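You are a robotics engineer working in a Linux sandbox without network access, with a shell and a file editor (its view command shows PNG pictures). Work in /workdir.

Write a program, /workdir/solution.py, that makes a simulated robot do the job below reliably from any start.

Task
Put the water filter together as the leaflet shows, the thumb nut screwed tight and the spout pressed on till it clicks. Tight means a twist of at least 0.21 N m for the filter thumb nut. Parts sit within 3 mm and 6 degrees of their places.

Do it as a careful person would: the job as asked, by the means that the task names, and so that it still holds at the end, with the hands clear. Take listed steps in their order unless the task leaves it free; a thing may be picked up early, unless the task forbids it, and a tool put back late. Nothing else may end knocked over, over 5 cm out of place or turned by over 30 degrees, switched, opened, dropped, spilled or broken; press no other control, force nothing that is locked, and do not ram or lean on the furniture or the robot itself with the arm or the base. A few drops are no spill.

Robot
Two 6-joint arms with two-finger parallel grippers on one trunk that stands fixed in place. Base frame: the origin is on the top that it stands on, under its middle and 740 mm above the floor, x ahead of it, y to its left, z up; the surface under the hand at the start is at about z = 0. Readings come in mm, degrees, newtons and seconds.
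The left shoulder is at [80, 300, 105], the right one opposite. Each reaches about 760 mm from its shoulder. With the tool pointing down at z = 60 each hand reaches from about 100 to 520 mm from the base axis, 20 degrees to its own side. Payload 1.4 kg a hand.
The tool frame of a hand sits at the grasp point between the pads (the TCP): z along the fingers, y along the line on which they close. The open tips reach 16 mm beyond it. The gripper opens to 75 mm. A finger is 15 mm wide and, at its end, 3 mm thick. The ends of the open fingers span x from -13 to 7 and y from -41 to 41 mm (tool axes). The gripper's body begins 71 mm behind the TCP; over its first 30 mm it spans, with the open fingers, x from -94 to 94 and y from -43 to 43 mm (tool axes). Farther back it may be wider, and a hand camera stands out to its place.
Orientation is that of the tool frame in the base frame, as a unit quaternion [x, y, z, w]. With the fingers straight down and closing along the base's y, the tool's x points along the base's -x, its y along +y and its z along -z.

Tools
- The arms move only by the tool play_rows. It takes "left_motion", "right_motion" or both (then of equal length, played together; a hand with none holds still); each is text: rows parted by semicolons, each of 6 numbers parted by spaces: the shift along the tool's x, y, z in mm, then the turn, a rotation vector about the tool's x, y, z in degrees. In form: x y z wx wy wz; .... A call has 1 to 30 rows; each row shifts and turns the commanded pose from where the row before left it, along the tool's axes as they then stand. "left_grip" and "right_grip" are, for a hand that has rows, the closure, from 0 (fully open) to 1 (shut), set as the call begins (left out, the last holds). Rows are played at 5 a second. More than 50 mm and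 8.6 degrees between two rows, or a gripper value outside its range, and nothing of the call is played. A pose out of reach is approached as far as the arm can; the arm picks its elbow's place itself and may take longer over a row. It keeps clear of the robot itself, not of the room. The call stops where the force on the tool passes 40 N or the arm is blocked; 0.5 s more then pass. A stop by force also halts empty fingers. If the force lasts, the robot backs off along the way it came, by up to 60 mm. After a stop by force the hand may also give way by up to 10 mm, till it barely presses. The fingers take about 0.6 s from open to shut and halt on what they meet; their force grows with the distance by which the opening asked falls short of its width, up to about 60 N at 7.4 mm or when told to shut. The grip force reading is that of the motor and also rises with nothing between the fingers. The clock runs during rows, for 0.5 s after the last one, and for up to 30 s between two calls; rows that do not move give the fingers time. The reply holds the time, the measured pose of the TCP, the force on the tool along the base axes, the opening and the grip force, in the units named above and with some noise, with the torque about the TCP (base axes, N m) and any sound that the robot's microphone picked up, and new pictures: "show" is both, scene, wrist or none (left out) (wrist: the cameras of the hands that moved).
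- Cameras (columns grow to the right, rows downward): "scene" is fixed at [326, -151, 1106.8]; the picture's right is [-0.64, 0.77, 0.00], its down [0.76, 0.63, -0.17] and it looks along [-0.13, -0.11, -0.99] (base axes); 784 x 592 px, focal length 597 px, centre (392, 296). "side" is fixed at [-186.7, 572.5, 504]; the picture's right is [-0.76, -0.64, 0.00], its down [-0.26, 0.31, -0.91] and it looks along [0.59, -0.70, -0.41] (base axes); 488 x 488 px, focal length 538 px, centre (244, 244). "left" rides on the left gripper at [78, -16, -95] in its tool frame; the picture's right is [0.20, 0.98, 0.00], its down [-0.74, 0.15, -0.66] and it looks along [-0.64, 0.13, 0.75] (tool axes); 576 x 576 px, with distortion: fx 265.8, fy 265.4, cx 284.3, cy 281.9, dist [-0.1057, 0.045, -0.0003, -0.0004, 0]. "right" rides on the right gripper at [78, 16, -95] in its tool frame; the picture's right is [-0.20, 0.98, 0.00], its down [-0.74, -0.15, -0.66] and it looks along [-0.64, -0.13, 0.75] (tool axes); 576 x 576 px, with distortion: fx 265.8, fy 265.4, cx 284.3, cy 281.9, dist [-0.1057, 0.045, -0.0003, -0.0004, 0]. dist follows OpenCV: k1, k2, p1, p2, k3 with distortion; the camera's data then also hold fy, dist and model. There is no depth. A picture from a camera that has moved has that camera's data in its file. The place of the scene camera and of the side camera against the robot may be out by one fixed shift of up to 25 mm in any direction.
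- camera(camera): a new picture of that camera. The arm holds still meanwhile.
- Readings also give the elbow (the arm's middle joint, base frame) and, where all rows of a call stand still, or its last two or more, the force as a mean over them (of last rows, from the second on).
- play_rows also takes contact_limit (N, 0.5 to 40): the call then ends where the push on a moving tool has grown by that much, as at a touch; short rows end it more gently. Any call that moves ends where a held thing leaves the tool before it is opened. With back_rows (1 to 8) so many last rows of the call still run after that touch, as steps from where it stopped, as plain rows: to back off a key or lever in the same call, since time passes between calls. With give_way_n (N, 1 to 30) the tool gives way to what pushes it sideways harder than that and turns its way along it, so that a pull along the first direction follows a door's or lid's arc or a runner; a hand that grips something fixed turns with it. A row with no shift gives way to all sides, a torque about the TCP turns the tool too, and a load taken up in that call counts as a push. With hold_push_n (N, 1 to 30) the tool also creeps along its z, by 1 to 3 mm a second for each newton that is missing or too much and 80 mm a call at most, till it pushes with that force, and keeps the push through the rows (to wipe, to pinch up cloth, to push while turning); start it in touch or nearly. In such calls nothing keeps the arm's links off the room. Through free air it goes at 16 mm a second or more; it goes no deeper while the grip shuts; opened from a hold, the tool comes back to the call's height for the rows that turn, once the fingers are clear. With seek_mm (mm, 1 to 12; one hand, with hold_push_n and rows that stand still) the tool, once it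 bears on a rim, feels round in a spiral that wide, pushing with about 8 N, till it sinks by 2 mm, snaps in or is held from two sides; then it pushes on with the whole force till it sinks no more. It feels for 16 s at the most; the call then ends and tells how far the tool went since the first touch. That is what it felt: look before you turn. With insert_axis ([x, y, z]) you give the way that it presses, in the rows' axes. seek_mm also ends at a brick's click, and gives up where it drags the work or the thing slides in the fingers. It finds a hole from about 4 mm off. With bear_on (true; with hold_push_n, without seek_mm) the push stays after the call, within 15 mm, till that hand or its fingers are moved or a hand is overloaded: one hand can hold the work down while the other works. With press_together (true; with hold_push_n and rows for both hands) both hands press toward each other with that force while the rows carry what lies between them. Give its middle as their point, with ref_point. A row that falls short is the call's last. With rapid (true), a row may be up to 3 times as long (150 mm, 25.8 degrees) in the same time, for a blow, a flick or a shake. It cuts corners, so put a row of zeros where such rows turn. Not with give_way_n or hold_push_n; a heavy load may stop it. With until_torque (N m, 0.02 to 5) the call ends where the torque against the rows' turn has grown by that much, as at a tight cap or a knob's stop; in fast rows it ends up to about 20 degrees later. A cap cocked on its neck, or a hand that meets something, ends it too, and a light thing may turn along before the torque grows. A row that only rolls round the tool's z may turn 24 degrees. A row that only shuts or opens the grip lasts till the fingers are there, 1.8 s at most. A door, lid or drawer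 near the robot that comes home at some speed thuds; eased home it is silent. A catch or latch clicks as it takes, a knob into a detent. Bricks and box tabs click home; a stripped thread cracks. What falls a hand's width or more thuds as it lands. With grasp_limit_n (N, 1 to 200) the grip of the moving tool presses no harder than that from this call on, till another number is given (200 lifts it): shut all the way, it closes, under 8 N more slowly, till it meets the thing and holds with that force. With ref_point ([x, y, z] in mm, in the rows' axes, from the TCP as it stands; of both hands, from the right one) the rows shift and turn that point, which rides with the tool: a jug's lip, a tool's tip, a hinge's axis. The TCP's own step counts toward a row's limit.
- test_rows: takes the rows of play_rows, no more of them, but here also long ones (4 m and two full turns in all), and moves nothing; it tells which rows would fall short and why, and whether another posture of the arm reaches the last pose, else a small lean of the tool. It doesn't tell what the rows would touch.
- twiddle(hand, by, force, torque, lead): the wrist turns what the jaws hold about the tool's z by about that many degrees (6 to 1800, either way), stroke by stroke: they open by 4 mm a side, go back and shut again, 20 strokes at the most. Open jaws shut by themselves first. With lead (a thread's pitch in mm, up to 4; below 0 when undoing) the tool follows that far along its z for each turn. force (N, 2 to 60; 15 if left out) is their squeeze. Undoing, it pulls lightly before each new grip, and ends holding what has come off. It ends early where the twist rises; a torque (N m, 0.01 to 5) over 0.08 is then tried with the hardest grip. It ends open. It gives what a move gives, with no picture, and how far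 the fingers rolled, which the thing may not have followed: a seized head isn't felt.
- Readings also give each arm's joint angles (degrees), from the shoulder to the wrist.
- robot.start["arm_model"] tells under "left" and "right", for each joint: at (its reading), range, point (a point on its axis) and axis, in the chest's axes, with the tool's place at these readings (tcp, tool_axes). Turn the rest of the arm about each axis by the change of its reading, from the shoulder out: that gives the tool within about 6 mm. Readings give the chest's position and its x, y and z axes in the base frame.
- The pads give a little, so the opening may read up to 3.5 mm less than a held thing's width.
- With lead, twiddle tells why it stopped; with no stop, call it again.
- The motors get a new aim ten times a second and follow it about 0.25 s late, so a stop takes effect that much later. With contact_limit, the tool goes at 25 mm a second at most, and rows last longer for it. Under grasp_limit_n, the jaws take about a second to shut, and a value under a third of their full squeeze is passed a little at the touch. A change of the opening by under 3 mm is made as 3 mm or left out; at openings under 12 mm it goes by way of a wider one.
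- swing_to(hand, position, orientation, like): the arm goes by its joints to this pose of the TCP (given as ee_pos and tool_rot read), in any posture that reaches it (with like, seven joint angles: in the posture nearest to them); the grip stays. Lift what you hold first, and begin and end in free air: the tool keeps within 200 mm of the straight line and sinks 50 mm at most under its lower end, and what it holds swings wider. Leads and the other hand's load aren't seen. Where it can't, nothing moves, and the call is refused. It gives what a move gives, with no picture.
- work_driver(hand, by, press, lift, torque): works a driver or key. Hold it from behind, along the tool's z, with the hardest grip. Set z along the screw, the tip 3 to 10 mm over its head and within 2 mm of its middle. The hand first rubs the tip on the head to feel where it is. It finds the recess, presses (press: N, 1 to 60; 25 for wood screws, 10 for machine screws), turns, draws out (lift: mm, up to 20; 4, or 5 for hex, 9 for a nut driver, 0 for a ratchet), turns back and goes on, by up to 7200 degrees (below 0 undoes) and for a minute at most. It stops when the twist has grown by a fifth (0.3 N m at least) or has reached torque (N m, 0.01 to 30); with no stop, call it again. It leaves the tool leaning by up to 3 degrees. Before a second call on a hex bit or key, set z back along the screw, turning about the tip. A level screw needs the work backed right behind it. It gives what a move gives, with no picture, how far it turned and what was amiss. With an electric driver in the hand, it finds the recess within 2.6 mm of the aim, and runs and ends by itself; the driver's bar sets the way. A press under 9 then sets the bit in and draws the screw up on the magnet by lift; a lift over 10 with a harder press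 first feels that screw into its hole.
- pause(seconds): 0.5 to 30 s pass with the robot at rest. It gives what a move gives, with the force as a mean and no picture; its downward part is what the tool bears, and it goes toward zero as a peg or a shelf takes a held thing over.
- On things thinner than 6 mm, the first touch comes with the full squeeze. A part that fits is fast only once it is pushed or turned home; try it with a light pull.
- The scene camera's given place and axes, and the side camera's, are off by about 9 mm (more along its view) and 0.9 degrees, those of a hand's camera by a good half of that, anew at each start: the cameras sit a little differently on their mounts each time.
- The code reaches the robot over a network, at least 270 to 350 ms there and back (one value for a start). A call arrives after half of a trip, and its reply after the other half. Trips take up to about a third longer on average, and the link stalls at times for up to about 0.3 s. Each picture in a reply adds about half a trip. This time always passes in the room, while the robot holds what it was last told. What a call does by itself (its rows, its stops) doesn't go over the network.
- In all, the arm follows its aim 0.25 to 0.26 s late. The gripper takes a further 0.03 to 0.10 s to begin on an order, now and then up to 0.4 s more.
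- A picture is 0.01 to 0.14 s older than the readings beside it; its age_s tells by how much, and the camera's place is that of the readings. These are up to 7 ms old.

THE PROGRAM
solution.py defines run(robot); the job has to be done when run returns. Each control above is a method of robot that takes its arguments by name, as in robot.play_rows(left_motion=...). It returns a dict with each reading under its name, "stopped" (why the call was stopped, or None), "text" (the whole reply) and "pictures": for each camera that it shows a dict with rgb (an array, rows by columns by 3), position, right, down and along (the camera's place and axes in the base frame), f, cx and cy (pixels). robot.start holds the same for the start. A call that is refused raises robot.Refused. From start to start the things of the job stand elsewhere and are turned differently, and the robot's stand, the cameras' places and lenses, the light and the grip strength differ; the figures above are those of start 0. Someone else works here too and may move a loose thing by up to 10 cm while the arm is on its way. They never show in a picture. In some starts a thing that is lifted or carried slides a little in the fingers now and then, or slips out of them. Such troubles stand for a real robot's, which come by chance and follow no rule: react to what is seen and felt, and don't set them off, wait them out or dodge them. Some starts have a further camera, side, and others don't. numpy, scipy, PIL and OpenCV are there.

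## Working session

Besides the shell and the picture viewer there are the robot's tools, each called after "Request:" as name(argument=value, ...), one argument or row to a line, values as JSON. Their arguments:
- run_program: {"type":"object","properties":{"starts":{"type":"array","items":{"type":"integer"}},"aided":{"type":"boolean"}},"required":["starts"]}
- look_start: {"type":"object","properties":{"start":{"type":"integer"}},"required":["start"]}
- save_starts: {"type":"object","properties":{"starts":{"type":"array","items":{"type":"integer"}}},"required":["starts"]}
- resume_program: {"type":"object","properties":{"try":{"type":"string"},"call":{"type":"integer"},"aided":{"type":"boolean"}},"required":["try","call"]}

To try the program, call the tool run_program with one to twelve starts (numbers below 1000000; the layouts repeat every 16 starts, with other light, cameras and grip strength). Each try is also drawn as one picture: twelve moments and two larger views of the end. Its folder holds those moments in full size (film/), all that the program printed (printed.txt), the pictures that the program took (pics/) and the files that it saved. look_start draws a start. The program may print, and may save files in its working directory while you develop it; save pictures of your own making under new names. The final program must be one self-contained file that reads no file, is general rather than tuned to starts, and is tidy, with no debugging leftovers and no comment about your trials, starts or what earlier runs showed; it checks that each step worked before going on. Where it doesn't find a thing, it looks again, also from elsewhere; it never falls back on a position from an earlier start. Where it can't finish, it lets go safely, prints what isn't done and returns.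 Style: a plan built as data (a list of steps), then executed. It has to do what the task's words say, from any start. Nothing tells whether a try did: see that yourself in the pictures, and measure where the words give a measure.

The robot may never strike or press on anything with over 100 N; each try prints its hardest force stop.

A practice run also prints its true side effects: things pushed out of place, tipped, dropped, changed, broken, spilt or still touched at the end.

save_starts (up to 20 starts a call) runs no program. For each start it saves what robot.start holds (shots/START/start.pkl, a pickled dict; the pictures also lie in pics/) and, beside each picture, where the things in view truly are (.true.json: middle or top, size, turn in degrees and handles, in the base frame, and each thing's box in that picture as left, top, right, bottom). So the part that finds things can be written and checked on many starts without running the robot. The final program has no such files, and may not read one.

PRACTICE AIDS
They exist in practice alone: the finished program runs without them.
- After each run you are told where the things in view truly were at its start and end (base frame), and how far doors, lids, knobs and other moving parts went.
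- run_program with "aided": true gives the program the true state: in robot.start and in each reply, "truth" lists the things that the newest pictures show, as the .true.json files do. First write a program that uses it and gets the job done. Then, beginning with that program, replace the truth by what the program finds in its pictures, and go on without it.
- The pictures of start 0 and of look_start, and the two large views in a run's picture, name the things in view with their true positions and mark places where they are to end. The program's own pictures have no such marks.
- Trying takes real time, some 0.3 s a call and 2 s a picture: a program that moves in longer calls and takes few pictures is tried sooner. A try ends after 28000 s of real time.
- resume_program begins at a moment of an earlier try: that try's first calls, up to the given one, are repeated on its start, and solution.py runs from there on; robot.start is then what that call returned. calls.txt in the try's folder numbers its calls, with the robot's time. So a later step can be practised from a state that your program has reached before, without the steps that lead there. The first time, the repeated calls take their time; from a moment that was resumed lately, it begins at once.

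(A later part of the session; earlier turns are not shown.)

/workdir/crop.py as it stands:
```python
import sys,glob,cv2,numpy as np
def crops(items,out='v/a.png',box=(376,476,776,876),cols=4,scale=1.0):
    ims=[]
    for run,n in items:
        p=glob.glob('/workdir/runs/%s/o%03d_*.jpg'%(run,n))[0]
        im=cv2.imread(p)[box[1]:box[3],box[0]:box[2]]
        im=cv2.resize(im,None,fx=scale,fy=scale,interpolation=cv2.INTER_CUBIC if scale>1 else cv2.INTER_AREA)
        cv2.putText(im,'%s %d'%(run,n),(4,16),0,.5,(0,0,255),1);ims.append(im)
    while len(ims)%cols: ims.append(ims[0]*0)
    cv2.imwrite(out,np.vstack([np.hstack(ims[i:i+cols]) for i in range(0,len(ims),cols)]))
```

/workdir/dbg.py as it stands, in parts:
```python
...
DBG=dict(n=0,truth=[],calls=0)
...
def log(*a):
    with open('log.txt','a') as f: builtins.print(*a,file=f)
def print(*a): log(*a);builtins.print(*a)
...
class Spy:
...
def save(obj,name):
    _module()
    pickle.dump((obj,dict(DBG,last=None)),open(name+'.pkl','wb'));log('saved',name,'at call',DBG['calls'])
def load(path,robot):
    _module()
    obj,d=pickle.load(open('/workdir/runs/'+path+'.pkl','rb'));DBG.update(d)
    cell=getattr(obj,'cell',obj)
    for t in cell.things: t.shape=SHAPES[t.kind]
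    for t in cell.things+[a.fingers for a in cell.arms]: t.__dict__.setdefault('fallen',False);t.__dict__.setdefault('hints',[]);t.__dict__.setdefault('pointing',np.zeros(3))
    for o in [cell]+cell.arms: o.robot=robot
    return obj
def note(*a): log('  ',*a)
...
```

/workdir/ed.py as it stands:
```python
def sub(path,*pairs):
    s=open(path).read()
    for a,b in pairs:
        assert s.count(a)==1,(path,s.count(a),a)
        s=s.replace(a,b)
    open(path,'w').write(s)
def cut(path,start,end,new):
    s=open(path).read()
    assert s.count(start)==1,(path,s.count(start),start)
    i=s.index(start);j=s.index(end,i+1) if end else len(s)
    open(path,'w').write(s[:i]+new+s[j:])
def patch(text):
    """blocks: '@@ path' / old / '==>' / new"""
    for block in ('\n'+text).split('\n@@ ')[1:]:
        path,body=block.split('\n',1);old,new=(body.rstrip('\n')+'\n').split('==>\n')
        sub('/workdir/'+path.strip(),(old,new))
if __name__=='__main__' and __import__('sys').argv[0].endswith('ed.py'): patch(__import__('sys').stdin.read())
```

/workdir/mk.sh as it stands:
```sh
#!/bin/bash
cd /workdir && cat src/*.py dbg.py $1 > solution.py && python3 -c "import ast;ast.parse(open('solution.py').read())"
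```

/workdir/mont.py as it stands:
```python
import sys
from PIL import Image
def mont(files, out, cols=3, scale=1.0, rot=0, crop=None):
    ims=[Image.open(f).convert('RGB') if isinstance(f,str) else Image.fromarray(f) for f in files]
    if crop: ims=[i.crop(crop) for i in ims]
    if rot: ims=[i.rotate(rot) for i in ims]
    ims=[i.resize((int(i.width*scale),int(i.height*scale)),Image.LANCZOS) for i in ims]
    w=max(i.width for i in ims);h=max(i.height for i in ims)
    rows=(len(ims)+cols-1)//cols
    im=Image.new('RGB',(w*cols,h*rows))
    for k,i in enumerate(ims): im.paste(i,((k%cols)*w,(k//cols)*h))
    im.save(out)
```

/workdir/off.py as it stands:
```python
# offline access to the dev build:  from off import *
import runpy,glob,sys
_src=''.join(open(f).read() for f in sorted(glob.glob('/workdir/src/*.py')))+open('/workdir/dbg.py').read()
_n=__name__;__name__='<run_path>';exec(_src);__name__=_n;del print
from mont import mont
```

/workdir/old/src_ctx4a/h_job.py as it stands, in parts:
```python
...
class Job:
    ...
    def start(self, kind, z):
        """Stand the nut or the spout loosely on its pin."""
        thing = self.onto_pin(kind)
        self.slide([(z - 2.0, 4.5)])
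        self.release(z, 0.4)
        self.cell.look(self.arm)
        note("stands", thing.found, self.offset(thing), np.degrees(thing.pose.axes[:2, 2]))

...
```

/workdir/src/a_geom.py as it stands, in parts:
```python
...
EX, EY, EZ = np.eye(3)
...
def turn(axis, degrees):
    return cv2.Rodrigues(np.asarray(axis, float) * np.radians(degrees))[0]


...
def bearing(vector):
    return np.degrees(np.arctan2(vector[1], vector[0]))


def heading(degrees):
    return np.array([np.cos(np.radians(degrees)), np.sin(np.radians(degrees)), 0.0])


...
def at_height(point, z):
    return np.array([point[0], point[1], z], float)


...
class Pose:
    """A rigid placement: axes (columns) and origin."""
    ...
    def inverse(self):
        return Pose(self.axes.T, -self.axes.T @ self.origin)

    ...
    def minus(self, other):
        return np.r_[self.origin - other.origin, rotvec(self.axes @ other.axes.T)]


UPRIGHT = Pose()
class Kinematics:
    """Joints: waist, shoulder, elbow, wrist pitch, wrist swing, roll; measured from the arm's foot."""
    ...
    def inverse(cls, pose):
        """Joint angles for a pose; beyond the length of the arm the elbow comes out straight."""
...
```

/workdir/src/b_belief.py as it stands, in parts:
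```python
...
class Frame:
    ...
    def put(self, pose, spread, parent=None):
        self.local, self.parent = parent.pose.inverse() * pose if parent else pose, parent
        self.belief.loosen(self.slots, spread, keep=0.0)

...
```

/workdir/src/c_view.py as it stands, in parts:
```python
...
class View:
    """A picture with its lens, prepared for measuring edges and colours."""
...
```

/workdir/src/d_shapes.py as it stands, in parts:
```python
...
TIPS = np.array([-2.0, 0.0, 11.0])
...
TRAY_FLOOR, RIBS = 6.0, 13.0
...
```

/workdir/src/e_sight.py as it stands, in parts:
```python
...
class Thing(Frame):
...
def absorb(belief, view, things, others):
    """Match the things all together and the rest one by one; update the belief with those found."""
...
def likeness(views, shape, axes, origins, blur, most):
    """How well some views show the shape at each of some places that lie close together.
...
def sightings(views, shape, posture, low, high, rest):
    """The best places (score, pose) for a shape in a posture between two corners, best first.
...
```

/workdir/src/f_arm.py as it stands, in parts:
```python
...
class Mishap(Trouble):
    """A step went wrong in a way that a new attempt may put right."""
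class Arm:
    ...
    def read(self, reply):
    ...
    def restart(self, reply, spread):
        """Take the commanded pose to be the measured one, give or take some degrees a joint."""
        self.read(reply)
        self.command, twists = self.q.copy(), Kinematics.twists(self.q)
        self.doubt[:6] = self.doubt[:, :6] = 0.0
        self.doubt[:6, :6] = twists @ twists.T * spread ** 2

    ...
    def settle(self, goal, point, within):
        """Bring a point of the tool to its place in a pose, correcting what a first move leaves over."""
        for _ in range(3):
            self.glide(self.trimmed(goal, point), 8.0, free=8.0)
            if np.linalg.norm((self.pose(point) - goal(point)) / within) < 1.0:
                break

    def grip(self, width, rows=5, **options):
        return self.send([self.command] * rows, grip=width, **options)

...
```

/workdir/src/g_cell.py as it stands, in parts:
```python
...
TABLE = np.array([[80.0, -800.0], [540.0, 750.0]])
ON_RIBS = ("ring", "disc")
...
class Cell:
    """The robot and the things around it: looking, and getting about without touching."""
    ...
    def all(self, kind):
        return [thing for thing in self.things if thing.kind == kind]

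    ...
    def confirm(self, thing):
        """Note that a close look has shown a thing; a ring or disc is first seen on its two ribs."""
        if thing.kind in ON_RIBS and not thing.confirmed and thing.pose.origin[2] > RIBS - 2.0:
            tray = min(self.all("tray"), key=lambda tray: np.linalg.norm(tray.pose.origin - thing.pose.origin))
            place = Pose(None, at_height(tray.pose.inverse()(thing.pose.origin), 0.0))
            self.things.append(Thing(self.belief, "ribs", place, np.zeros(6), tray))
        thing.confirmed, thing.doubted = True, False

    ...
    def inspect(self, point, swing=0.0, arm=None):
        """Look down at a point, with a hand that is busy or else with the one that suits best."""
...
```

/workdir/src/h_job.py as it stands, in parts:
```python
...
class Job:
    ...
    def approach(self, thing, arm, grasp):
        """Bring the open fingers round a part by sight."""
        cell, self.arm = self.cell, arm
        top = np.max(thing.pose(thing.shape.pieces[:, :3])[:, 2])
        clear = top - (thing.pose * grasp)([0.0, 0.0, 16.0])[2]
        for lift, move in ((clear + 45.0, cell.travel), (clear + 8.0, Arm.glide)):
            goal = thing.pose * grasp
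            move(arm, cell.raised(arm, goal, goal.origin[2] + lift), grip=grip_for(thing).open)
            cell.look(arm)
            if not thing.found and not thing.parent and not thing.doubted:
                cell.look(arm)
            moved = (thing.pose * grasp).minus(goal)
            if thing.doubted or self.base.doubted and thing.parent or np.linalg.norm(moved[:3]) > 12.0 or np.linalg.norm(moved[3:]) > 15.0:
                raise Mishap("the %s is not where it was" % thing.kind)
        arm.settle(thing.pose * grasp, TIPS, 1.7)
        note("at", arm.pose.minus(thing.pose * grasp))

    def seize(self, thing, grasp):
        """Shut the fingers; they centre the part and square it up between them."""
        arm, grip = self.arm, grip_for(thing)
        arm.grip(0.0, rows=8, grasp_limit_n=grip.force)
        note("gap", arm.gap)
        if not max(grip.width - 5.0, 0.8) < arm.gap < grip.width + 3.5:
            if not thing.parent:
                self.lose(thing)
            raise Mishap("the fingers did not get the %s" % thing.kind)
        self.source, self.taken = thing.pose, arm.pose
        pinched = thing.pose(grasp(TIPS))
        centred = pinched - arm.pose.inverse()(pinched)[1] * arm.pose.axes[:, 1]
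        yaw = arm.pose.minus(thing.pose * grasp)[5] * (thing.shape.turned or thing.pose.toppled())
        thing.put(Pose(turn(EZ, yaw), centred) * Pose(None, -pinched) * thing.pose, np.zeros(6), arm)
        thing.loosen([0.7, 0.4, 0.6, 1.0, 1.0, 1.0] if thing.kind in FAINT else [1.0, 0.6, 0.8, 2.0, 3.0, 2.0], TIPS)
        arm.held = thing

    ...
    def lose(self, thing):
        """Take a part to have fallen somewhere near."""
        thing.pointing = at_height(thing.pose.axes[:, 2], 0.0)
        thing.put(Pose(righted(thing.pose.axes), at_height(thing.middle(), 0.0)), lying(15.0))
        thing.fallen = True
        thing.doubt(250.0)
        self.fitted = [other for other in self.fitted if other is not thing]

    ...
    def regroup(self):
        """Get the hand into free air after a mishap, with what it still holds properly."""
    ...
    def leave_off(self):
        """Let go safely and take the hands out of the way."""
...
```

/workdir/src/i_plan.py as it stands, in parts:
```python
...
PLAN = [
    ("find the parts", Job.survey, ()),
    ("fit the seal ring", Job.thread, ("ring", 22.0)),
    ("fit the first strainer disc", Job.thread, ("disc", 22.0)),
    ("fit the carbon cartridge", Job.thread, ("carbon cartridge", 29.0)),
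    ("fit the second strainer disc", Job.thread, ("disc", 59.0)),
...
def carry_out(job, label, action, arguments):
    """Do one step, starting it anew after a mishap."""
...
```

View /workdir/v/a.png

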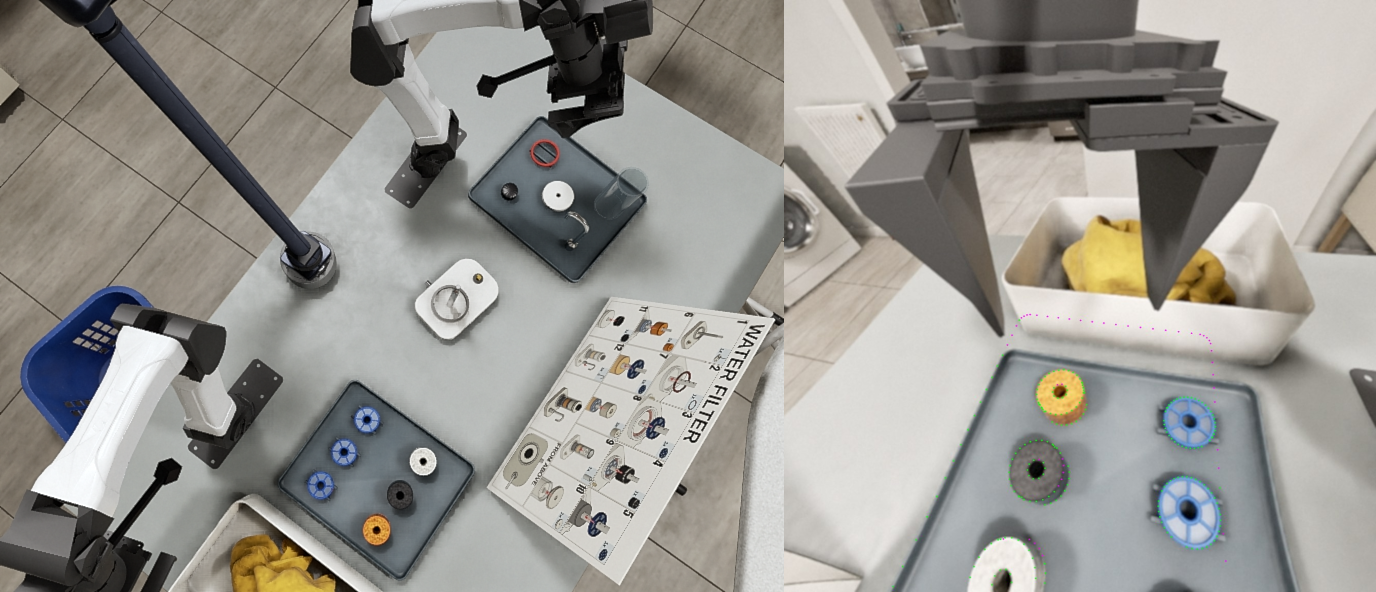

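```bash
cd /workdir && cat > t40.py <<'EOF'
exec(open('off.py').read());import json
from PIL import Image
os.chdir('/tmp')
r=type('R',(),{})();r.start=pickle.load(open('/workdir/runs/033_start119/start.pkl','rb'))
c=Cell(r)
for f in sorted(glob.glob('/workdir/runs/033_start119/pics/*scene.png'))[:2]:
    p=dict(r.start['pictures']['scene']);p['rgb']=np.array(Image.open(f).convert('RGB'))
    v=View(p,c.scene);t=c.unseen[0]
    for s,P in sightings([v],t.shape,UPRIGHT,*TABLE,partial(c.places,t))[:6]:
        print('%.2f'%s,P.origin,round(bearing(P.axes[:,0])),[round(float(likeness([v],t.shape,P.axes,P.origin+np.mgrid[-4:5,-4:5,:1].reshape(3,-1).T,b,150).max()),2) for b in (1,2,4)])
    print()
T=json.load(open('/workdir/shots/119/pics/000_scene.true.json'));T=T if isinstance(T,list) else T['things']
print([t for t in T if 'tray' in t['name']],p['position'],p['f'])
EOF
OMP_NUM_THREADS=1 python3 t40.py
```

```text
0.52 [298.4 399.    0. ] 174 [0.52, 0.51, 0.55]
0.44 [316.4 373.6   0. ] 83 [0.44, 0.44, 0.48]
0.37 [248.2 379.6   0. ] 85 [0.37, 0.36, 0.37]
0.34 [321.4 419.9   0. ] 83 [0.34, 0.34, 0.38]
0.30 [215.4 396.2   0. ] 7 [0.3, 0.3, 0.32]
0.28 [403.  373.6   0. ] 90 [0.28, 0.27, 0.27]

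0.81 [316.6 383.4   0. ] 84 [0.81, 0.77, 0.76]
0.59 [ 352.6 -262.4    0. ] 1 [0.59, 0.58, 0.6]
0.52 [ 338. -225.    0.] 90 [0.52, 0.52, 0.59]
0.51 [ 339.  -282.6    0. ] 91 [0.51, 0.51, 0.55]
0.48 [ 354.1 -260.7    0. ] -179 [0.53, 0.52, 0.53]
0.37 [ 221.6 -262.4    0. ] 1 [0.37, 0.35, 0.32]

[{'name': 'cartridge tray', 'centre': [330.0, -240.0, 9.0], 'size': [230.0, 270.0, 18.0], 'yaw': -90.0, 'tilt': 0, 'foot_top_z': [0.0, 18.0], 'box': [290, 380, 475, 549]}, {'name': 'housing tray', 'centre': [311.0, 382.0, 10.0], 'size': [230.0, 270.0, 20.0], 'yaw': -96.0, 'tilt': 0, 'foot_top_z': [0.0, 20.0], 'box': [468, 120, 639, 283]}] [ 303.5 -136.1 1033.2] 567.3
```

```bash
cd /workdir && cat >> t40.py <<'EOF'
for b,m in ((0,150),(2.4,150),(4.8,48),(9.6,48)):
    O=np.mgrid[320:346:1.,-262:-215:1.,:1].reshape(3,-1).T
    s=likeness([v],t.shape,turn(EZ,90),O,b,m).reshape(26,-1)
    print(b,np.round(s.max(0)*100).astype(int)[::2],O[np.argmax(s)])
EOF
OMP_NUM_THREADS=1 python3 t40.py | tail -4
```

```text
0 [43 50 49 34 24 26 22 16 16 16 15 25 43 52 51 44 47 46 47 53 42 20 18 17] [ 338. -224.    0.]
2.4 [46 50 47 38 28 25 22 16 15 15 18 29 43 51 52 48 48 48 50 52 43 27 18 17] [ 338. -235.    0.]
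4.8 [55 56 52 47 40 33 27 22 19 22 31 41 50 56 59 59 58 58 58 55 48 39 30 24] [ 337. -233.    0.]
9.6 [73 73 70 66 61 56 52 49 49 51 56 62 68 73 76 78 79 77 74 70 65 59 53 47] [ 338. -231.    0.]
```

```bash
cd /workdir && ls runs/03[13]_*/log.txt | grep -v 119 | xargs grep -h "look" | grep -oiw "tr[0-9]*" | sort | uniq -c | tr '\n' ' '; echo; for f in runs/03[13]_*/log.txt; do awk '/== step 1 /{exit} /look/{for(i=1;i<=NF;i++) if($i~/^(tr|TR)[0-9]/) printf "%s ",$i} /spotted tray/{printf "(%s) ",$3} END{print ""}' $f; done
```

```text
      2 TR10       3 TR2       9 TR3      11 TR4      10 TR5      14 TR6       1 TR7       1 TR9     764 tr10       5 tr5      44 tr6      91 tr7     366 tr8     843 tr9 
(0.78) (0.62) tr10 tr9 tr9 tr9 tr10 tr10 tr10 
(0.76) (0.65) tr9 tr9 tr9 tr9 tr10 tr9 tr9 
(0.82) (0.79) tr9 tr10 tr10 tr10 tr10 tr10 
(0.84) tr10 tr10 tr10 (0.77) tr10 tr10 tr8 tr10 tr7 tr8 tr10 tr10 
(0.78) (0.64) tr10 tr9 tr9 tr9 tr9 tr10 tr10 
(0.43) TR5 (0.48) TR5 TR2 tr9 TR3 tr9 tr6 tr8 TR4 tr10 TR4 tr8 tr6 tr8 TR5 tr7 TR3 tr10 TR2 tr10 TR3 tr7 tr6 tr10 TR4 tr8 TR4 tr10 TR4 tr9 tr7 tr9 TR4 tr7 TR4 tr9 TR3 tr5 TR4 tr8 TR4 tr7 tr6 tr9 TR2 tr8 TR5 tr8 TR3 tr9 TR4 tr10 TR5 tr7 TR3 tr8 
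(0.72) (0.61) tr9 tr10 tr9 tr10 tr10 tr9 tr10 tr8 
(0.86) (0.84) tr10 tr10 tr10 tr10 tr9 tr8 tr9 
(0.84) tr9 tr9 tr10 tr10 tr9 tr10 tr9 tr10 tr9 tr10 tr9 tr10 tr10 tr9 (0.36) tr10 tr10 tr9 (0.71) TR9 tr10 tr9 tr8 tr9 
(0.74) (0.63) tr8 tr6 tr10 tr9 tr9 tr9 tr10 
(0.76) tr10 tr10 tr9 tr10 tr10 tr10 tr10 (0.70) tr9 tr9 tr10 tr10 tr10 tr9 tr10 
(0.84) (0.70) tr10 tr9 tr8 tr9 tr9 tr9 
(0.72) (0.68) tr10 tr10 tr9 tr9 tr10 tr10 
(0.82) (0.59) tr9 tr9 tr9 TR4 tr6 TR5 
(0.73) (0.73) tr10 tr10 tr9 tr9 tr9 tr9 TR5 tr10 
(0.77) (0.67) tr9 tr10 tr10 (0.77) TR10 tr10 tr9 tr8 
(0.91) (0.81) tr10 tr10 tr9 tr10 tr9 tr8 tr9 tr8 tr10 
(0.74) (0.62) tr7 tr5 tr10 tr9 tr9 tr9 tr10 
(0.84) (0.78) tr10 tr10 tr8 tr9 tr9 tr8 tr9 
(0.81) (0.67) tr10 tr10 tr9 tr10 tr10 tr9 tr8 
(0.92) (0.79) tr9 tr6 tr8 tr9 tr10 tr8 tr9 
(0.68) (0.59) tr8 tr8 tr8 tr6 (0.62) TR10 tr9 tr8 tr9 
(0.82) (0.70) tr10 tr9 tr8 tr9 tr10 tr8 tr9 
```

```bash
cd /workdir && cp -r src old/src_ctx9a && python3 ed.py <<'EOF'
@@ src/f_arm.py
        if stop:
            for arm in (self, self.other):
                arm.restart(self.reply, 0.6)
==>
        if stop:
            for arm in (self, self.other):
                arm.restart(self.reply, 0.6)
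            if "short by 0.0 mm" in str(stop):
                self.command = Kinematics.inverse(Pose(self.read_pose.axes, poses[-1].origin))
@@ src/d_shapes.py
[-34, 14, -58, 12], [-62, 14, -58, 12]], float)
==>
[-34, 14, -58, 12], [-62, 14, -58, 12], [-82, 10, -62, 11]], float)
@@ src/g_cell.py
        """Note that a close look has shown a thing; a ring or disc is first seen on its two ribs."""
        if thing.kind in ON_RIBS and not thing.confirmed and thing.pose.origin[2] > RIBS - 2.0:
            tray = min(self.all("tray"), key=lambda tray: np.linalg.norm(tray.pose.origin - thing.pose.origin))
            place = Pose(None, at_height(tray.pose.inverse()(thing.pose.origin), 0.0))
            self.things.append(Thing(self.belief, "ribs", place, np.zeros(6), tray))
==>
        """Note that a close look has shown a thing; a ring or disc is first seen on two ribs that run along its tray."""
        if thing.kind in ON_RIBS and not thing.confirmed and thing.pose.origin[2] > RIBS - 2.0:
            self.things.append(Thing(self.belief, "ribs", Pose(None, at_height(thing.pose.origin, 0.0)), np.zeros(6)))
        for ribs in self.all("ribs"):
            ribs.local.axes = min(self.all("tray"), key=lambda tray: np.linalg.norm(tray.pose.origin - ribs.pose.origin)).pose.axes
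@@ src/g_cell.py
        loose = [thing for thing in self.things if not thing.parent]
==>
        things = [thing for thing in self.things if thing.kind != "ribs"]
        loose = [thing for thing in things if not thing.parent]
@@ src/g_cell.py
        absorb(self.belief, view, [thing for thing in self.things if thing.kind != "ribs"], self.things)
==>
        absorb(self.belief, view, things, self.things)
@@ src/g_cell.py
        views, least = [view], 0.36 if thing.kind == "tray" else 0.42
==>
        views, least = [view], 0.42
        if thing.kind == "tray":
            least = 0.36 if view.camera is self.scene else 0.55
@@ src/h_job.py
            for swing in (0.0, 60.0, -60.0):
                cell.inspect(tray.pose.origin, swing)
            if not tray.confirmed:
==>
            matches = [tray.match for swing in (0.0, 60.0, -60.0) if cell.inspect(tray.pose.origin, swing)]
            if not tray.confirmed or max(matches, default=0.0) < 0.72:
@@ src/h_job.py
        self.fitted, self.idle_twists = [], []
==>
        self.fitted, self.idle_twists, self.shunned = [], [], []
@@ src/h_job.py
                                                   for pose in poses for gap in (grip.open, grip.width)))
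==>
                                                   for pose in poses for gap in (grip.open, grip.width)))
            if any(np.linalg.norm((poses[0] * hold).minus(pose)) < 20.0 for pose in self.shunned):
                merit = min(merit, 1.0)
@@ src/h_job.py
    def approach(self, thing, arm, grasp):
==>
    def balk(self, pose, why):
        """Give up a grasp; the next attempt prefers another pose of the tool."""
        self.shunned.append(pose)
        raise Mishap(why)

    def approach(self, thing, arm, grasp):
@@ src/h_job.py
                raise Mishap("the %s is not where it was" % thing.kind)
        arm.settle(thing.pose * grasp, TIPS, 1.7)
        note("at", arm.pose.minus(thing.pose * grasp))
==>
                self.balk(goal, "the %s does not show where it was" % thing.kind)
        goal = thing.pose * grasp
        arm.settle(goal, TIPS, 1.7)
        note("at", arm.pose.minus(goal))
        if np.linalg.norm(arm.pose(TIPS) - goal(TIPS)) > 8.0:
            self.balk(goal, "something keeps the fingers from the %s" % thing.kind)
@@ src/h_job.py
            raise Mishap("the fingers did not get the %s" % thing.kind)
==>
            self.balk(arm.pose, "the fingers did not get the %s" % thing.kind)
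@@ dbg.py
    for o in [cell]+cell.arms: o.robot=robot
==>
    for o in [cell]+cell.arms: o.robot=robot
    obj.__dict__.setdefault('shunned',[])
    for t in cell.all('ribs'): t.put(t.pose,np.zeros(6))
EOF
cat xs.py; cat mock2.py; grep -A42 "== step 10" runs/031_start42/log.txt | cut -c1-170
```

```text
# emulated slips (development only): kind -> (lift, sideways shift, tilt)
SLIPS={'ring':(38,4,0),'disc':(38,8,0),'resin cartridge':(38,0,0),'sleeve':(38,0,0),'lid':(38,0,0),'nut':(38,1,0),'spout':(38,2,0)}
_take=Job.take
def take(self,thing,arm,grasp):
    if thing.kind not in SLIPS or getattr(thing,'slipped',False): return _take(self,thing,arm,grasp)
    thing.slipped=True;lift,side,tilt=SLIPS[thing.kind]
    self.approach(thing,arm,grasp);self.seize(thing,grasp)
    self.cell.rise(arm,arm.pose.origin[2]+lift)
    rng=np.random.default_rng(int(arm.pose.origin[0]*100));h=heading(rng.uniform(0,360))
    if side or tilt: arm.glide(arm.pose.nudged(np.r_[side*h,-tilt*heading(arm.q[0]+90)]))
    arm.grip(min(grip_for(thing).open+10,75));arm.held=None;self.lose(thing)
    raise Mishap('EMULATED SLIP')
Job.take=take


LOAD,FROM,UPTO=None,0,16
def run(robot):
    robot=Spy(robot)
    job=load(LOAD,robot) if LOAD else Job(Cell(robot))
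    t0=time.process_time()
    for k in range(FROM,UPTO):
        log('== step',k,PLAN[k][0],'call',DBG['calls'],'t %.0f'%(DBG.get('last') or {}).get('time',0),'cpu %.0f'%(time.process_time()-t0))
        try:
            carry_out(job,*PLAN[k])
        except (Trouble,robot.Refused) as e:
            print('STOPPED',k,repr(e)); save(job,'fail')
            with suppress(Trouble,robot.Refused): job.leave_off()
            return
        if k==0: report(job.cell)
        save(job,'p%d'%k)
    print('DONE t %.0f'%DBG['last']['time'])
s=open('mock.py').read().replace("if t.kind!='tray': t.put(Pose(t.pose.axes,t.pose.origin+np.r_[R.rng.normal(size=2)*15,0]),lying(1))",
"""if t.kind!='tray':
                p=t.middle()+np.r_[R.rng.normal(size=2)*15,0];P=Pose(righted(t.pose.axes),at_height(p,6*(t.kind!='base')+7*(t.kind in ON_RIBS)))
                if t.shape.postures and R.rng.random()<.7: P=Pose(turn(EZ,R.rng.uniform(0,360)),at_height(p,18))*t.shape.postures[0]
                t.put(P,lying(1));t.fallen=P.toppled() or t.fallen and t.kind in ON_RIBS""")
exec(s)
== step 10 set the thumb nut on the rod call 210 t 559 cpu 45
   choose nut [-16.3 -16.3 -16.3  -8.9   7.4   7.5   7.    6.5]
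   look 72 c212 r jump [ 1.1 -0.7 -0.6 -0.1 -0.1 -0.1] tr9 nu8 sp7
   look 73 c214 r jump [-0.2  0.2 -0.2  0.   0.   0.1] tr8 nu7 sp8
   at [-0.1 -0.6  1.1  1.3  0.6 -3.4]
   gap 31.1
  ! 219 play_rows ['stopped in row 5 (right hand): the held thing left the tool; the commanded pose is now the measured one']
set the thumb nut on the rod: the right arm was stopped (stopped in row 5 (right hand): the held thing left the tool; the commanded pose is now the measured one)
   spotted nut 0.82 [205.   82.1  22.5] -99
   look 74 c224 r jump [-0.5  0.3 -0.4 -0.   0.1  0.1] tr8 sp8
   look 75 c226 r jump [-0.  -0.4 -0.3 -0.1  0.  -0. ] tr10 nu8
   look 76 c230 r jump [-0.   0.2  0.2  0.1 -0.   0. ] ba7 tr10 nu7 sp9
   choose nut [  7.1  -8.7   7.  -10.2   6.   -4.3   5.  -19.5 -10.    6.6  -9.    5.7  -8.2  -6.2 -12.4 -36.2]
   look 77 c235 l jump [-1.   0.2 -0.2 -0.3 -0.3 -0.3] tr10 sp7
   look 78 c236 l jump [-0.4  0.2 -0.1 -0.1 -0.1 -0.1] tr10 nu7 sp7
   look 79 c238 l jump [-0.4 -0.8 -0.7 -0.1  0.2  0. ] tr9 sp8
   look 80 c239 l jump [ 0. -0. -0. -0. -0.  0.] tr10 NU5 sp8
set the thumb nut on the rod: the nut is not where it was
   spotted nut 0.82 [205.2  81.1  22. ] -99
   look 81 c246 r jump [ 0.4  0.  -0.4 -0.1  0.  -0.1] tr9 sp9
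   look 82 c248 r jump [-0.3 -0.4 -0.3 -0.1  0.1  0. ] tr10 nu8
   look 83 c252 r jump [ 0.   0.6  0.5  0.2 -0.1 -0.1] ba7 tr9 nu7 sp8
   choose nut [  5.8 -10.3   7.   -3.4   6.   -4.8   5.   -3.2  -9.9   6.6  -9.    5.7  -8.1  -5.8 -12.4 -36.2]
   look 84 c257 l jump [ 0.2  0.3 -0.3 -0.   0.  -0.1] tr10 nu6 sp9
   look 85 c259 l jump [ 0.4 -0.3 -0.  -0.1 -0.1 -0. ] tr9 nu8 sp8
   at [-0.2  0.6 -0.6  0.3  0.2 -0. ]
   gap 31.1
   look 86 c263 l jump [ 0.1  0.3 -0.1  0.1 -0.   0.1] tr9 nu8 sp8
   in hand [-0.1 -0.  -1.3 -0.2 -0.6 -0.2] [ -2.9 -57.1]
   look 87 c265 l jump [-1.7 -1.   0.9 -0.2  0.1 -0.1] tr10 li9 mi6 nu9 sl4
   to 172.0 c266 [ -0.4  -0.3 173.5] sd [0.8 0.4 0.5] tilt [-0.7 -0.4] F [1.8 0.7 1.5]
   look 88 c267 l jump [ 0.8  0.5 -0.4  0.1 -0.   0.1] tr8 li7 mi6 re9 di6 nu8 sl6
   to settled c268 [  0.4   0.1 168.1] sd [0.7 0.3 0.5] tilt [-0.   0.1] F [-0.5  0.6  1.1]
   to 157.3 c269 [  2.6  -0.4 163.1] sd [0.8 0.4 0.6] tilt [-2.   0.3] F [3.2 0.7 2.9]
   to 169.08108533052211 c270 [ -1.7   0.2 163.8] sd [0.8 0.5 0.7] tilt [ 0.5 -0.2] F [-1.7  0.2 -2.4]
   look 89 c271 l jump [ 0.6  0.2 -1.   0.1  0.   0.1] tr9 li5 mi8 re8 di7 nu7 sl6
   to 157.3 c272 [  2.8   0.  162. ] sd [0.8 0.4 0.5] tilt [-1.7  0.6] F [3.6 0.6 1.6]
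   to 167.96931055363515 c273 [ -0.3   0.  166.7] sd [0.8 0.4 0.6] tilt [0.7 0.5] F [-4.6 -0.2 -3.4]
   look 90 c274 l jump [ 0.1  0.  -0.  -0.  -0.   0. ] tr8 li7 mi7 re8 di8 nu8 sl6
   to 157.3 c275 [  4.3   0.1 162.1] sd [0.8 0.4 0.6] tilt [-2.3  0.5] F [ 3.6 -0.5  2.5]
   to 168.06740597430564 c276 [ -0.7   0.3 166.8] sd [0.8 0.4 0.6] tilt [1.1 0.4] F [-3.7  1.1 -1.8]
   look 91 c277 l jump [-0.1 -0.1 -0.1  0.   0.  -0. ] tr8 li7 mi7 re8 di7 nu8 sl6
   to 157.3 c278 [  0.8  -0.1 162. ] sd [0.8 0.3 0.5] tilt [0.1 0.6] F [ 2.6 -0.2  1.9]
```

```bash
cd /workdir && cat > xr.py <<'EOF'


LOAD,FROM,UPTO='031_start42/p9',10,13
def run(robot):
    robot=Spy(robot)
    job=load(LOAD,robot);DBG['calls']=219
    for a in job.cell.arms: a.restart(robot.start,.6);a.parked=False
    job.arm=job.cell.arms[1];nut=job.cell.all('nut')[0];job.lose(nut);nut.pointing=heading(-99);job.regroup()
    for k in range(FROM,UPTO):
        log('== step',k,PLAN[k][0],'call',DBG['calls'],'t %.0f'%(DBG.get('last') or {}).get('time',0))
        try:
            carry_out(job,*PLAN[k])
        except (Trouble,robot.Refused) as e:
            print('STOPPED',k,repr(e)); save(job,'fail')
            with suppress(Trouble,robot.Refused): job.leave_off()
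            return
        save(job,'p%d'%k)
    print('DONE t %.0f'%DBG['last']['time'])
EOF
./mk.sh xr.py && OMP_NUM_THREADS=1 python3 mock2.py 031_start35/p0 1 0.05 3 4 2>&1 | tail -12
```

```text
3 DONE 474 14s
fit the first strainer disc: the left arm was stopped (held thing left)
fit the resin cartridge: the right arm was stopped (force)
fit the third strainer disc: the right arm was stopped (force)
fit the mineral cartridge: the left arm was stopped (force)
fit the mineral cartridge: the left arm was stopped (force)
fit the sleeve: the sleeve does not show where it was
fit the sleeve: the left arm was stopped (held thing left)
set the thumb nut on the rod: the left arm was stopped (held thing left)
run the thumb nut down: the nut has left the fingers
press the spout on: the left arm was stopped (force)
4 DONE 375 7s
```

Request:
resume_program(
  try="031_start42",
  call=219,
)

```text
start 42: the program ran to its end; ended at 1061 s after 178 calls; force stops 0; side effects: none; picture: runs/034_start42/film.png
truly, at the start (base frame, mm): filter base middle [277.0, -211.0, 82.0], turned -43.0 degrees; seal ring middle [195.0, 160.0, 15.0], turned -93.0 degrees; strainer disc middle [210.0, -422.0, 17.0], turned -90.0 degrees; carbon cartridge middle [330.0, -490.0, 21.0], turned -90.0 degrees; strainer disc middle [210.0, -490.0, 17.0], turned -90.0 degrees; resin cartridge middle [330.0, -558.0, 21.0], turned -90.0 degrees; strainer disc middle [210.0, -558.0, 17.0], turned -90.0 degrees; mineral cartridge middle [330.0, -422.0, 21.0], turned -90.0 degrees; filter sleeve middle [355.0, 152.0, 64.0], turned -93.0 degrees; filter lid middle [267.0, 101.0, 14.0], turned -93.0 degrees; filter thumb nut middle [190.0, 50.0, 16.0], turned -93.0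 degrees; filter spout middle [327.0, 38.0, 66.0], turned 177.0 degrees; cartridge tray middle [280.0, -490.0, 9.0], turned -90.0 degrees; housing tray middle [267.0, 101.0, 10.0], turned -93.0 degrees; small washing tub middle [265.0, -730.0, 45.0], turned -90.0 degrees; small yellow t-shirt middle [276.0, -738.0, 36.0], its own corners (two of the hem, then the upper outer ends) [[251.0, -786.0, 5.0], [259.0, -718.0, 5.0], [244.0, -654.0, 5.0], [317.0, -783.0, 5.0]], the middle of its top edge [294.0, -678.0, 40.0], 19% lying open
truly, at the end (base frame, mm): filter base middle [277.0, -211.0, 82.0], turned -43.0 degrees; seal ring middle [262.0, -197.0, 24.0], turned -135.0 degrees; strainer disc middle [263.0, -197.0, 25.0], turned -2.0 degrees; carbon cartridge middle [262.0, -197.0, 44.0], turned -24.0 degrees; resin cartridge middle [261.0, -197.0, 81.0], turned -18.0 degrees; mineral cartridge middle [261.0, -197.0, 118.0], turned -42.0 degrees; filter sleeve middle [261.0, -197.0, 84.0], turned -123.0 degrees; filter lid middle [261.0, -197.0, 144.0], turned -128.0 degrees; filter thumb nut middle [157.0, -268.0, 10.0], turned -30.0 degrees; filter spout middle [326.0, 38.0, 66.0], turned 177.0 degrees; cartridge tray middle [281.0, -489.0, 9.0], turned -90.0 degrees; small washing tub middle [265.0, -730.0, 45.0], turned -90.0 degrees; small yellow t-shirt middle [276.0, -738.0, 36.0], its own corners (two of the hem, then the upper outer ends) [[251.0, -786.0, 5.0], [259.0, -718.0, 5.0], [244.0, -654.0, 5.0], [317.0, -783.0, 5.0]], the middle of its top edge [294.0, -678.0, 40.0], 19% lying open; housing tray middle [267.0, 101.0, 10.0], turned -93.0 degrees
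set the thumb nut on the rod: the nut has missed its pin
  ! 306 play_rows ['thud']
run the thumb nut down: the nut has left the fingers
run the thumb nut down: the nut has left the fingers
run the thumb nut down: the nut has left the fingers
run the thumb nut down: the nut has left the fingers
run the thumb nut down: the nut has left the fingers
run the thumb nut down: the nut has left the fingers
run the thumb nut down: the nut has left the fingers
run the thumb nut down: the nut has left the fingers
STOPPED 11 Trouble('it went wrong 8 times')
```

```bash
cd /workdir && head -95 runs/034_start42/log.txt | cut -c1-160
```

```text
== step 10 set the thumb nut on the rod call 222 t 588
   spotted nut 0.80 [204.8  82.5  22.4] -99
   look 72 c225 r jump [-0.2  0.1 -0.5 -0.2  0.   0.1] tr8 sp8
   look 73 c227 r jump [-0.  -0.3 -0.3 -0.1  0.  -0. ] tr10 nu8
   look 74 c231 r jump [ 0.1  0.   0.1  0.  -0.1  0.1] ba7 tr9 nu7 sp8
   choose nut [  6.8  -9.1   7.  -10.1   6.   -4.6   5.  -19.4  -9.1   6.6  -8.2   5.7  -7.7  -6.2 -13.2 -36.2]
   look 75 c236 l jump [-1.2  1.5 -0.7 -0.3 -0.5 -0.3] tr9 nu7 sp8
   look 76 c238 l jump [ 0.  -0.8 -0.5 -0.1 -0.1 -0.1] tr9 nu7 sp8
   at [-0.   0.6 -0.7  0.1 -0.  -1.1]
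   gap 31.3
   look 77 c242 l jump [-0.5  0.7  0.2  0.1  0.  -0. ] tr9 nu8 sp8
   in hand [ 0.1 -0.2 -1.4  0.3  0.2 -1. ] [ -3.7 -57. ]
   look 78 c244 l jump [-0.4 -0.1  0.6 -0.1 -0.2  0. ] tr10 li7 mi7 nu9 sl5
   to 172.0 c245 [ -0.1  -1.4 170.6] sd [0.8 0.5 0.5] tilt [ 1.3 -0.1] F [-2.2  0.  -0.1]
   look 79 c246 l jump [ 0.9  0.2 -0.5  0.1 -0.   0.1] tr8 li6 mi7 re7 DI5 nu8 sl6
   to 157.3 c247 [  1.4  -1.7 162.2] sd [0.8 0.4 0.5] tilt [-0.5 -0.2] F [2.5 0.1 2.1]
   to 168.23285605702202 c248 [  0.7  -0.1 169.5] sd [0.8 0.5 0.6] tilt [ 0.8 -0.1] F [-3.   0.4 -2.2]
   look 80 c249 l jump [ 1.3  0.8 -0.4  0.1 -0.1  0.2] tr9 li6 mi7 re8 di6 nu8 sl7
   to 157.3 c250 [  1.7   0.8 162. ] sd [0.8 0.4 0.6] tilt [-0.8 -0.4] F [3.1 0.5 1.8]
   to 168.04327314761906 c251 [ -0.5  -0.1 165.6] sd [0.8 0.5 0.6] tilt [1.1 0.5] F [-2.1  0.4 -3.1]
   look 81 c252 l jump [ 0.3 -0.  -0.3  0.   0.   0. ] tr9 li6 mi8 re7 di8 nu9 sl7
   to 157.3 c253 [  3.5  -0.1 162.1] sd [0.7 0.4 0.6] tilt [-1.3  0.7] F [3.4 0.5 1.8]
   to 168.12022028570144 c254 [  0.7  -0.  168.4] sd [0.7 0.4 0.6] tilt [1.3 0.5] F [-3.4 -0.1 -2.7]
   look 82 c255 l jump [ 0.1 -0.1  0.3 -0.  -0.  -0. ] tr9 li6 mi8 re7 di7 nu9 sl6
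   to 157.3 c256 [  0.3  -0.2 162.2] sd [0.7 0.4 0.5] tilt [1.  0.7] F [2.  1.  0.9]
   to 168.17233319321724 c257 [ -0.1  -0.3 164.8] sd [0.7 0.5 0.5] tilt [0.7 0.8] F [ 2.7 -0.5 -0.9]
   look 83 c258 l jump [ 0.1 -0.  -0.7  0.1  0.   0. ] tr8 li8 mi8 re7 di8 nu9 sl7
   to 157.3 c259 [  2.1   1.3 161.4] sd [0.7 0.5 0.5] tilt [-0.6 -0.9] F [ 4.3 -0.3  2.3]
   to 167.38547608272447 c260 [  0.5  -0.2 167.5] sd [0.7 0.5 0.5] tilt [-1.   0.6] F [ 2.8  0.3 -1.5]
   look 84 c261 l jump [ 0.1 -0.   0.1 -0.  -0.  -0. ] tr9 LI5 mi8 re7 di7 nu9 sl8
   to 157.3 c262 [  0.1  -0.9 161.3] sd [0.7 0.4 0.4] tilt [ 0.  -0.1] F [-2.6 -0.   0.7]
   look 85 c263 l jump [-0.1 -0.2  0.7 -0.1 -0.1 -0. ] tr9 li6 mi9 re8 di8 nu9 sl6
set the thumb nut on the rod: the nut has missed its pin
   look 86 c267 l jump [ 0.4  0.1  0.3 -0.   0.   0.1] tr9 li7 mi7 nu8 sl4
   to 172.0 c268 [ -1.4  -1.2 171.2] sd [0.7 0.4 0.5] tilt [ 0.2 -0.2] F [3.3 0.8 2.2]
   look 87 c269 l jump [ 0.2  0.2 -0.4  0.1  0.   0. ] tr9 li7 mi7 re8 DI6 nu9 sl6
   to settled c272 [ -0.9  -1.  168.1] sd [0.7 0.5 0.4] tilt [-0.3  0. ] F [ 1.3  0.7 -0.2]
   to 157.3 c273 [  0.1  -0.5 161.7] sd [0.7 0.5 0.5] tilt [ 0.4 -0.6] F [-2.3 -1.2  1. ]
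   to 167.69262625118617 c274 [ -0.5  -0.6 166. ] sd [0.7 0.5 0.5] tilt [-0.1 -0.5] F [ 1.6  0.7 -1.8]
   look 88 c275 l jump [ 0.6  0.1 -0.2  0.  -0.   0.1] tr9 LI5 mi9 re8 di6 nu9 sl6
   to 157.3 c276 [  0.4  -0.9 161.6] sd [0.7 0.4 0.4] tilt [ 0.6 -0.2] F [-2.3  0.6  1.5]
   to 167.63348615842156 c277 [ -0.3  -0.4 166.7] sd [0.7 0.4 0.4] tilt [-0.1 -0.7] F [ 1.4  0.7 -1.7]
   look 89 c278 l jump [ 0.3  0.   0.2 -0.  -0.   0. ] tr9 li6 mi8 re8 di8 nu8 sl6
   to 157.3 c279 [  1.1  -0.3 161.4] sd [0.7 0.3 0.4] tilt [ 0.4 -0.6] F [-4.6  0.8  0.2]
   to 167.39183965483096 c280 [  0.9  -0.2 163.8] sd [0.7 0.4 0.4] tilt [-0.  -0.5] F [ 2.1  0.5 -2.1]
   look 90 c281 l jump [ 0.1  0.  -0.5  0.1 -0.   0. ] tr9 li7 mi6 re8 di8 nu8 SL4
   to 157.3 c282 [  0.1  -0.4 161.4] sd [0.7 0.3 0.4] tilt [ 0.6 -0.3] F [0.7 0.7 0.3]
   to 167.42522416086967 c283 [ -0.7  -0.6 166.2] sd [0.7 0.4 0.4] tilt [ 0.  -0.1] F [ 1.5  0.4 -1.4]
   look 91 c284 l jump [ 0.1 -0.   0.1 -0.  -0.   0. ] tr9 li7 mi8 re8 di7 nu8 SL5
   to 157.3 c285 [  0.9   0.1 161.3] sd [0.7 0.4 0.4] tilt [ 0.6 -0.3] F [-3.1  0.1  2.2]
   look 92 c286 l jump [-0.6 -0.6  0.4 -0.1  0.1 -0.1] tr9 li9 mi6 re8 di8 nu9 SL4
   look 93 c289 l jump [ 0.3  0.1  0.1 -0.  -0.   0. ] tr10 li8 mi8 nu8 SL4
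   seat True 0.78 [  0.2   0.3 161.5]
saved p10 at call 289
== step 11 run the thumb nut down call 289 t 745
   sweep right 12.0 80.0 -76.0
   look 94 c294 r jump [ 0.1 -0.3 -0.3 -0.1  0.1 -0.1] ba8 li8 re8 ri6 di9 DI6 DI3 nu6 CA4 sl7 sp8
   look 95 c296 r jump [ 0.6 -0.   0.1 -0.  -0.1 -0. ] ba8 li8 re8 RI5 di8 DI5 DI3 nu6 CA4 sl7
   at [ 0.4  0.2  0.9  0.3 -0.8 -1.1]
   look 96 c299 r jump [-0.1 -0.  -0.1 -0.   0.  -0. ] ba8 li9 mi9 re7 RI5 di10 DI5 DI2 nu7 CA4 sl7
   nut True [  0.8  -0.1 161.6] miss 0.8 base [ 261.6 -200.1] -43.4
   wind -76 T 0.06 F [-2.5 -0.9 -0.5] gap 30.8 off [  1.4   0.3 173.7]
   look 97 c303 r jump [ 0.4  0.1  0.2  0.  -0.1  0. ] ba7 li9 re9 ri6 di8 DI6 DI4 nu6 CA4 sl7
   nut True [  0.9   0.1 163.1] miss 1.7 base [ 261.  -200.3] -43.6
   wind -76 T 0.05 F [-2.4 -2.8  0.9] gap 31.3 off [  2.5  -0.7 175.1]
  ! 306 play_rows ['thud']
   look 98 c308 r jump [ 0.  -0.1 -0.  -0.  -0.  -0. ] ba7 li8 re9 ri6 di8 DI6 DI4 NU3 CA4 sl7
   nut False [  0.9   0.1 163.1] miss 0.6 base [ 260.9 -199.9] -43.6
   wind -76 T 0.08 F [-2.3 -1.2 -3.2] gap 0.0 off [ -0.3  -1.8 172.9]
run the thumb nut down: the nut has left the fingers
   sweep right 12.0 76.0 -72.0
   look 99 c315 r jump [-0.3 -0.  -0.1  0.   0.1 -0. ] ba8 li9 re7 ri6 di8 DI5 DI1 NU1 CA4 sl7 sp8
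   look 100 c317 r jump [ 0.2 -0.2  0.1 -0.  -0.1 -0.1] ba7 li8 re8 ri6 di8 DI5 DI2 NU2 CA5 sl7 sp8
   at [ 0.4 -0.4  1.3  0.1 -0.9  1. ]
   look 101 c320 r jump [ 0.  0.  0.  0. -0.  0.] ba8 li9 re8 ri5 di9 DI6 DI2 NU2 CA4 sl7
   nut False [  0.8   0.1 163.1] miss 1.4 base [ 261.3 -199.8] -43.7
   wind -72 T 0.05 F [-2.1 -2.8 -3.8] gap 0.0 off [ -0.2  -1.3 173.7]
run the thumb nut down: the nut has left the fingers
   sweep right 12.0 76.0 -72.0
   look 102 c328 r jump [-0.5  0.3 -0.1  0.1  0.1  0.1] ba8 li8 re7 ri6 di8 DI5 DI2 NU1 CA4 sl6 sp8
   look 103 c330 r jump [ 0.4 -0.3  0.1 -0.1 -0.1 -0.1] ba8 li9 re8 ri6 di8 DI6 DI3 NU2 CA4 sl7 sp9
   at [ 0.9 -0.1  0.5 -0.  -0.4 -1.9]
   look 104 c333 r jump [-0.1 -0.1 -0.1 -0.   0.  -0. ] ba8 li8 re7 ri5 di9 DI5 DI3 NU1 CA3 sl7
   nut False [  0.8   0.  163.1] miss 1.0 base [ 261.3 -199.3] -43.5
   wind -72 T 0.06 F [-2.5 -0.7 -2.8] gap 0.0 off [ -0.2  -0.6 172.5]
run the thumb nut down: the nut has left the fingers
   sweep right 12.0 76.0 -72.0
   look 105 c340 r jump [-0.4  0.6 -0.   0.1  0.1  0.1] ba9 li8 re7 ri6 di8 DI4 DI3 NU1 CA4 sl7 sp8
   look 106 c342 r jump [ 0.5 -0.5 -0.  -0.1 -0.1 -0.2] ba8 li9 re8 ri7 di8 DI6 DI2 NU2 CA5 sl8 sp8
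   at [-0.7  0.3 -0.4 -0.2 -0.2 -4.2]
   look 107 c344 r jump [ 0.   0.   0.1  0.  -0.   0. ] ba8 li8 re7 ri6 di9 DI6 DI3 NU1 CA5 sl8
   nut False [  0.8   0.  163.2] miss 0.8 base [ 260.7 -199.6] -43.5
   wind -72 T 0.07 F [-3.2 -0.5 -3.6] gap 0.0 off [ -1.3  -2.6 172.3]
run the thumb nut down: the nut has left the fingers
   sweep right 12.0 76.0 -72.0
```

```bash
cd /workdir && for f in runs/029*/log.txt runs/03[013]_*/log.txt; do awk '/== step 10/{s=1} /== step 12/{s=0} s&&/ to 157.3/{gsub(/[\[\]]/," ");printf "to:%s ",$6} s&&/ seat /{gsub(/[\[\]]/," ");printf "seat:%s | ",$6} s&&/ nut (True|False)/{gsub(/[\[\]]/," ");if(n++<5) printf "%s%s ",$5,($2=="False"?"?":"")} END{print " n",n}' $f; done; python3 -c "
from crop import *
crops([('034_start42',73),('034_start42',74),('034_start42',76),('034_start42',77),('034_start42',95),('033_start42',88)],box=(376,476,776,876),cols=3,scale=1)"
```

```text
to:159.8 seat:159.7 | 159.8 158.9 158.3 157.9 157.4  n 13
to:163.4 to:158.6 seat:159.3 | 159.3 158.9 158.4 157.9 157.4  n 15
to:161.3 to:164.2 to:159.8 seat:159.9 | 160.1 159.5 159.1 158.7 158.2  n 16
to:163.7 to:159.4 seat:159.5 | 159.8 159.3 158.9 158.2 157.8  n 15
to:159.5 seat:159.6 | 159.5 159.2 158.9 158.3 158.1  n 17
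to:159.6 seat:159.4 | 159.4 159.1 158.6 158.3 157.9  n 17
to:160. seat:159.6 | 159.6 159.2 158.8 158.4 158.  n 16
to:159.3 seat:159.5 | 159.6 159.2 158.9 158.5 158.2  n 18
to:160.3 seat:159.8 | 159.8 159.2 158.9 158.4 157.9  n 15
to:159.2 seat:159.5 | 159.3 159. 158.6 158.2 157.8  n 15
to:159.1 seat:159.7 | 159.5 159.2 158.6 158.3 157.9  n 16
 n 
to:160.1 seat:159.6 | 159.8 159.3 159. 158.6 158.3  n 18
to:159.7 seat:159.6 | 159.5 159. 158.7 158.1 157.7  n 15
to:159.6 seat:159.9 | 159.8 159.4 159.1 158.6 158.  n 17
to:160.3 seat:159.5 | 159.6 159.3 159. 158.5 158.2  n 17
to:159.4 seat:159.7 | 159.6 159.3 158.9 158.6 158.2  n 17
 n 
to:159.8 seat:159.2 | 159.5 159.3 158.8 158.6 158.2  n 18
to:159.6 seat:159.9 | 159.7 159.1 158.8 158.3 157.9  n 15
to:159.8 seat:160. | 159.9 159.3 159. 158.4 158.  n 15
to:163.1 to:162. to:162.1 to:162. to:161.3 to:161.7 to:161.4 to:162. to:162.5 to:162.2 to:161.5 to:161.6 to:162. to:162. to:161.5 to:161.6 to:161.7 to:161.6 to:161.8 to:161.5 to:162.1 to:162.1 to:161.6 to:161.7 to:162. to:162.6 to:162.3 to:162.3 to:161.6 to:163. to:161.8 to:161.8  n 
to:159.7 seat:159.9 | 159.6 159.3 158.9 158.5 158.  n 16
to:159.6 seat:159.7 | 159.5 158.9 158.5 158. 157.5  n 14
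to:158.9 seat:159.4 | 159.2 158.8 158.4 158.1 157.8  n 17
to:159.7 seat:159.7 | 159.6 159.2 158.8 158.4 157.9  n 16
to:159.9 seat:159.5 | 159.4 159.2 158.8 158.4 158.  n 17
to:159.6 seat:159.5 | 159.5 159. 158.6 158.2 157.7  n 16
to:159.6 seat:159.2 | 159.3 158.6 158.4 157.8 157.5  n 14
to:159.6 seat:159.9 | 159.6 159.2 158.8 158.2 157.7  n 14
to:159.6 seat:159.9 | 159.8 159.4 159. 158.5 158.1  n 16
to:163. to:163.1 to:158.8 seat:159.6 | 159.6 158.8 158.4 158. 157.5  n 14
to:160. seat:160.2 | 160. 159.6 159.2 158.9 158.5  n 18
to:163. to:162.9 to:159.9 seat:159.5 | 159.5 159.2 158.7 158.4 157.9  n 16
to:159.4 seat:159.7 | 159.5 159. 158.6 158.2 157.8  n 16
```

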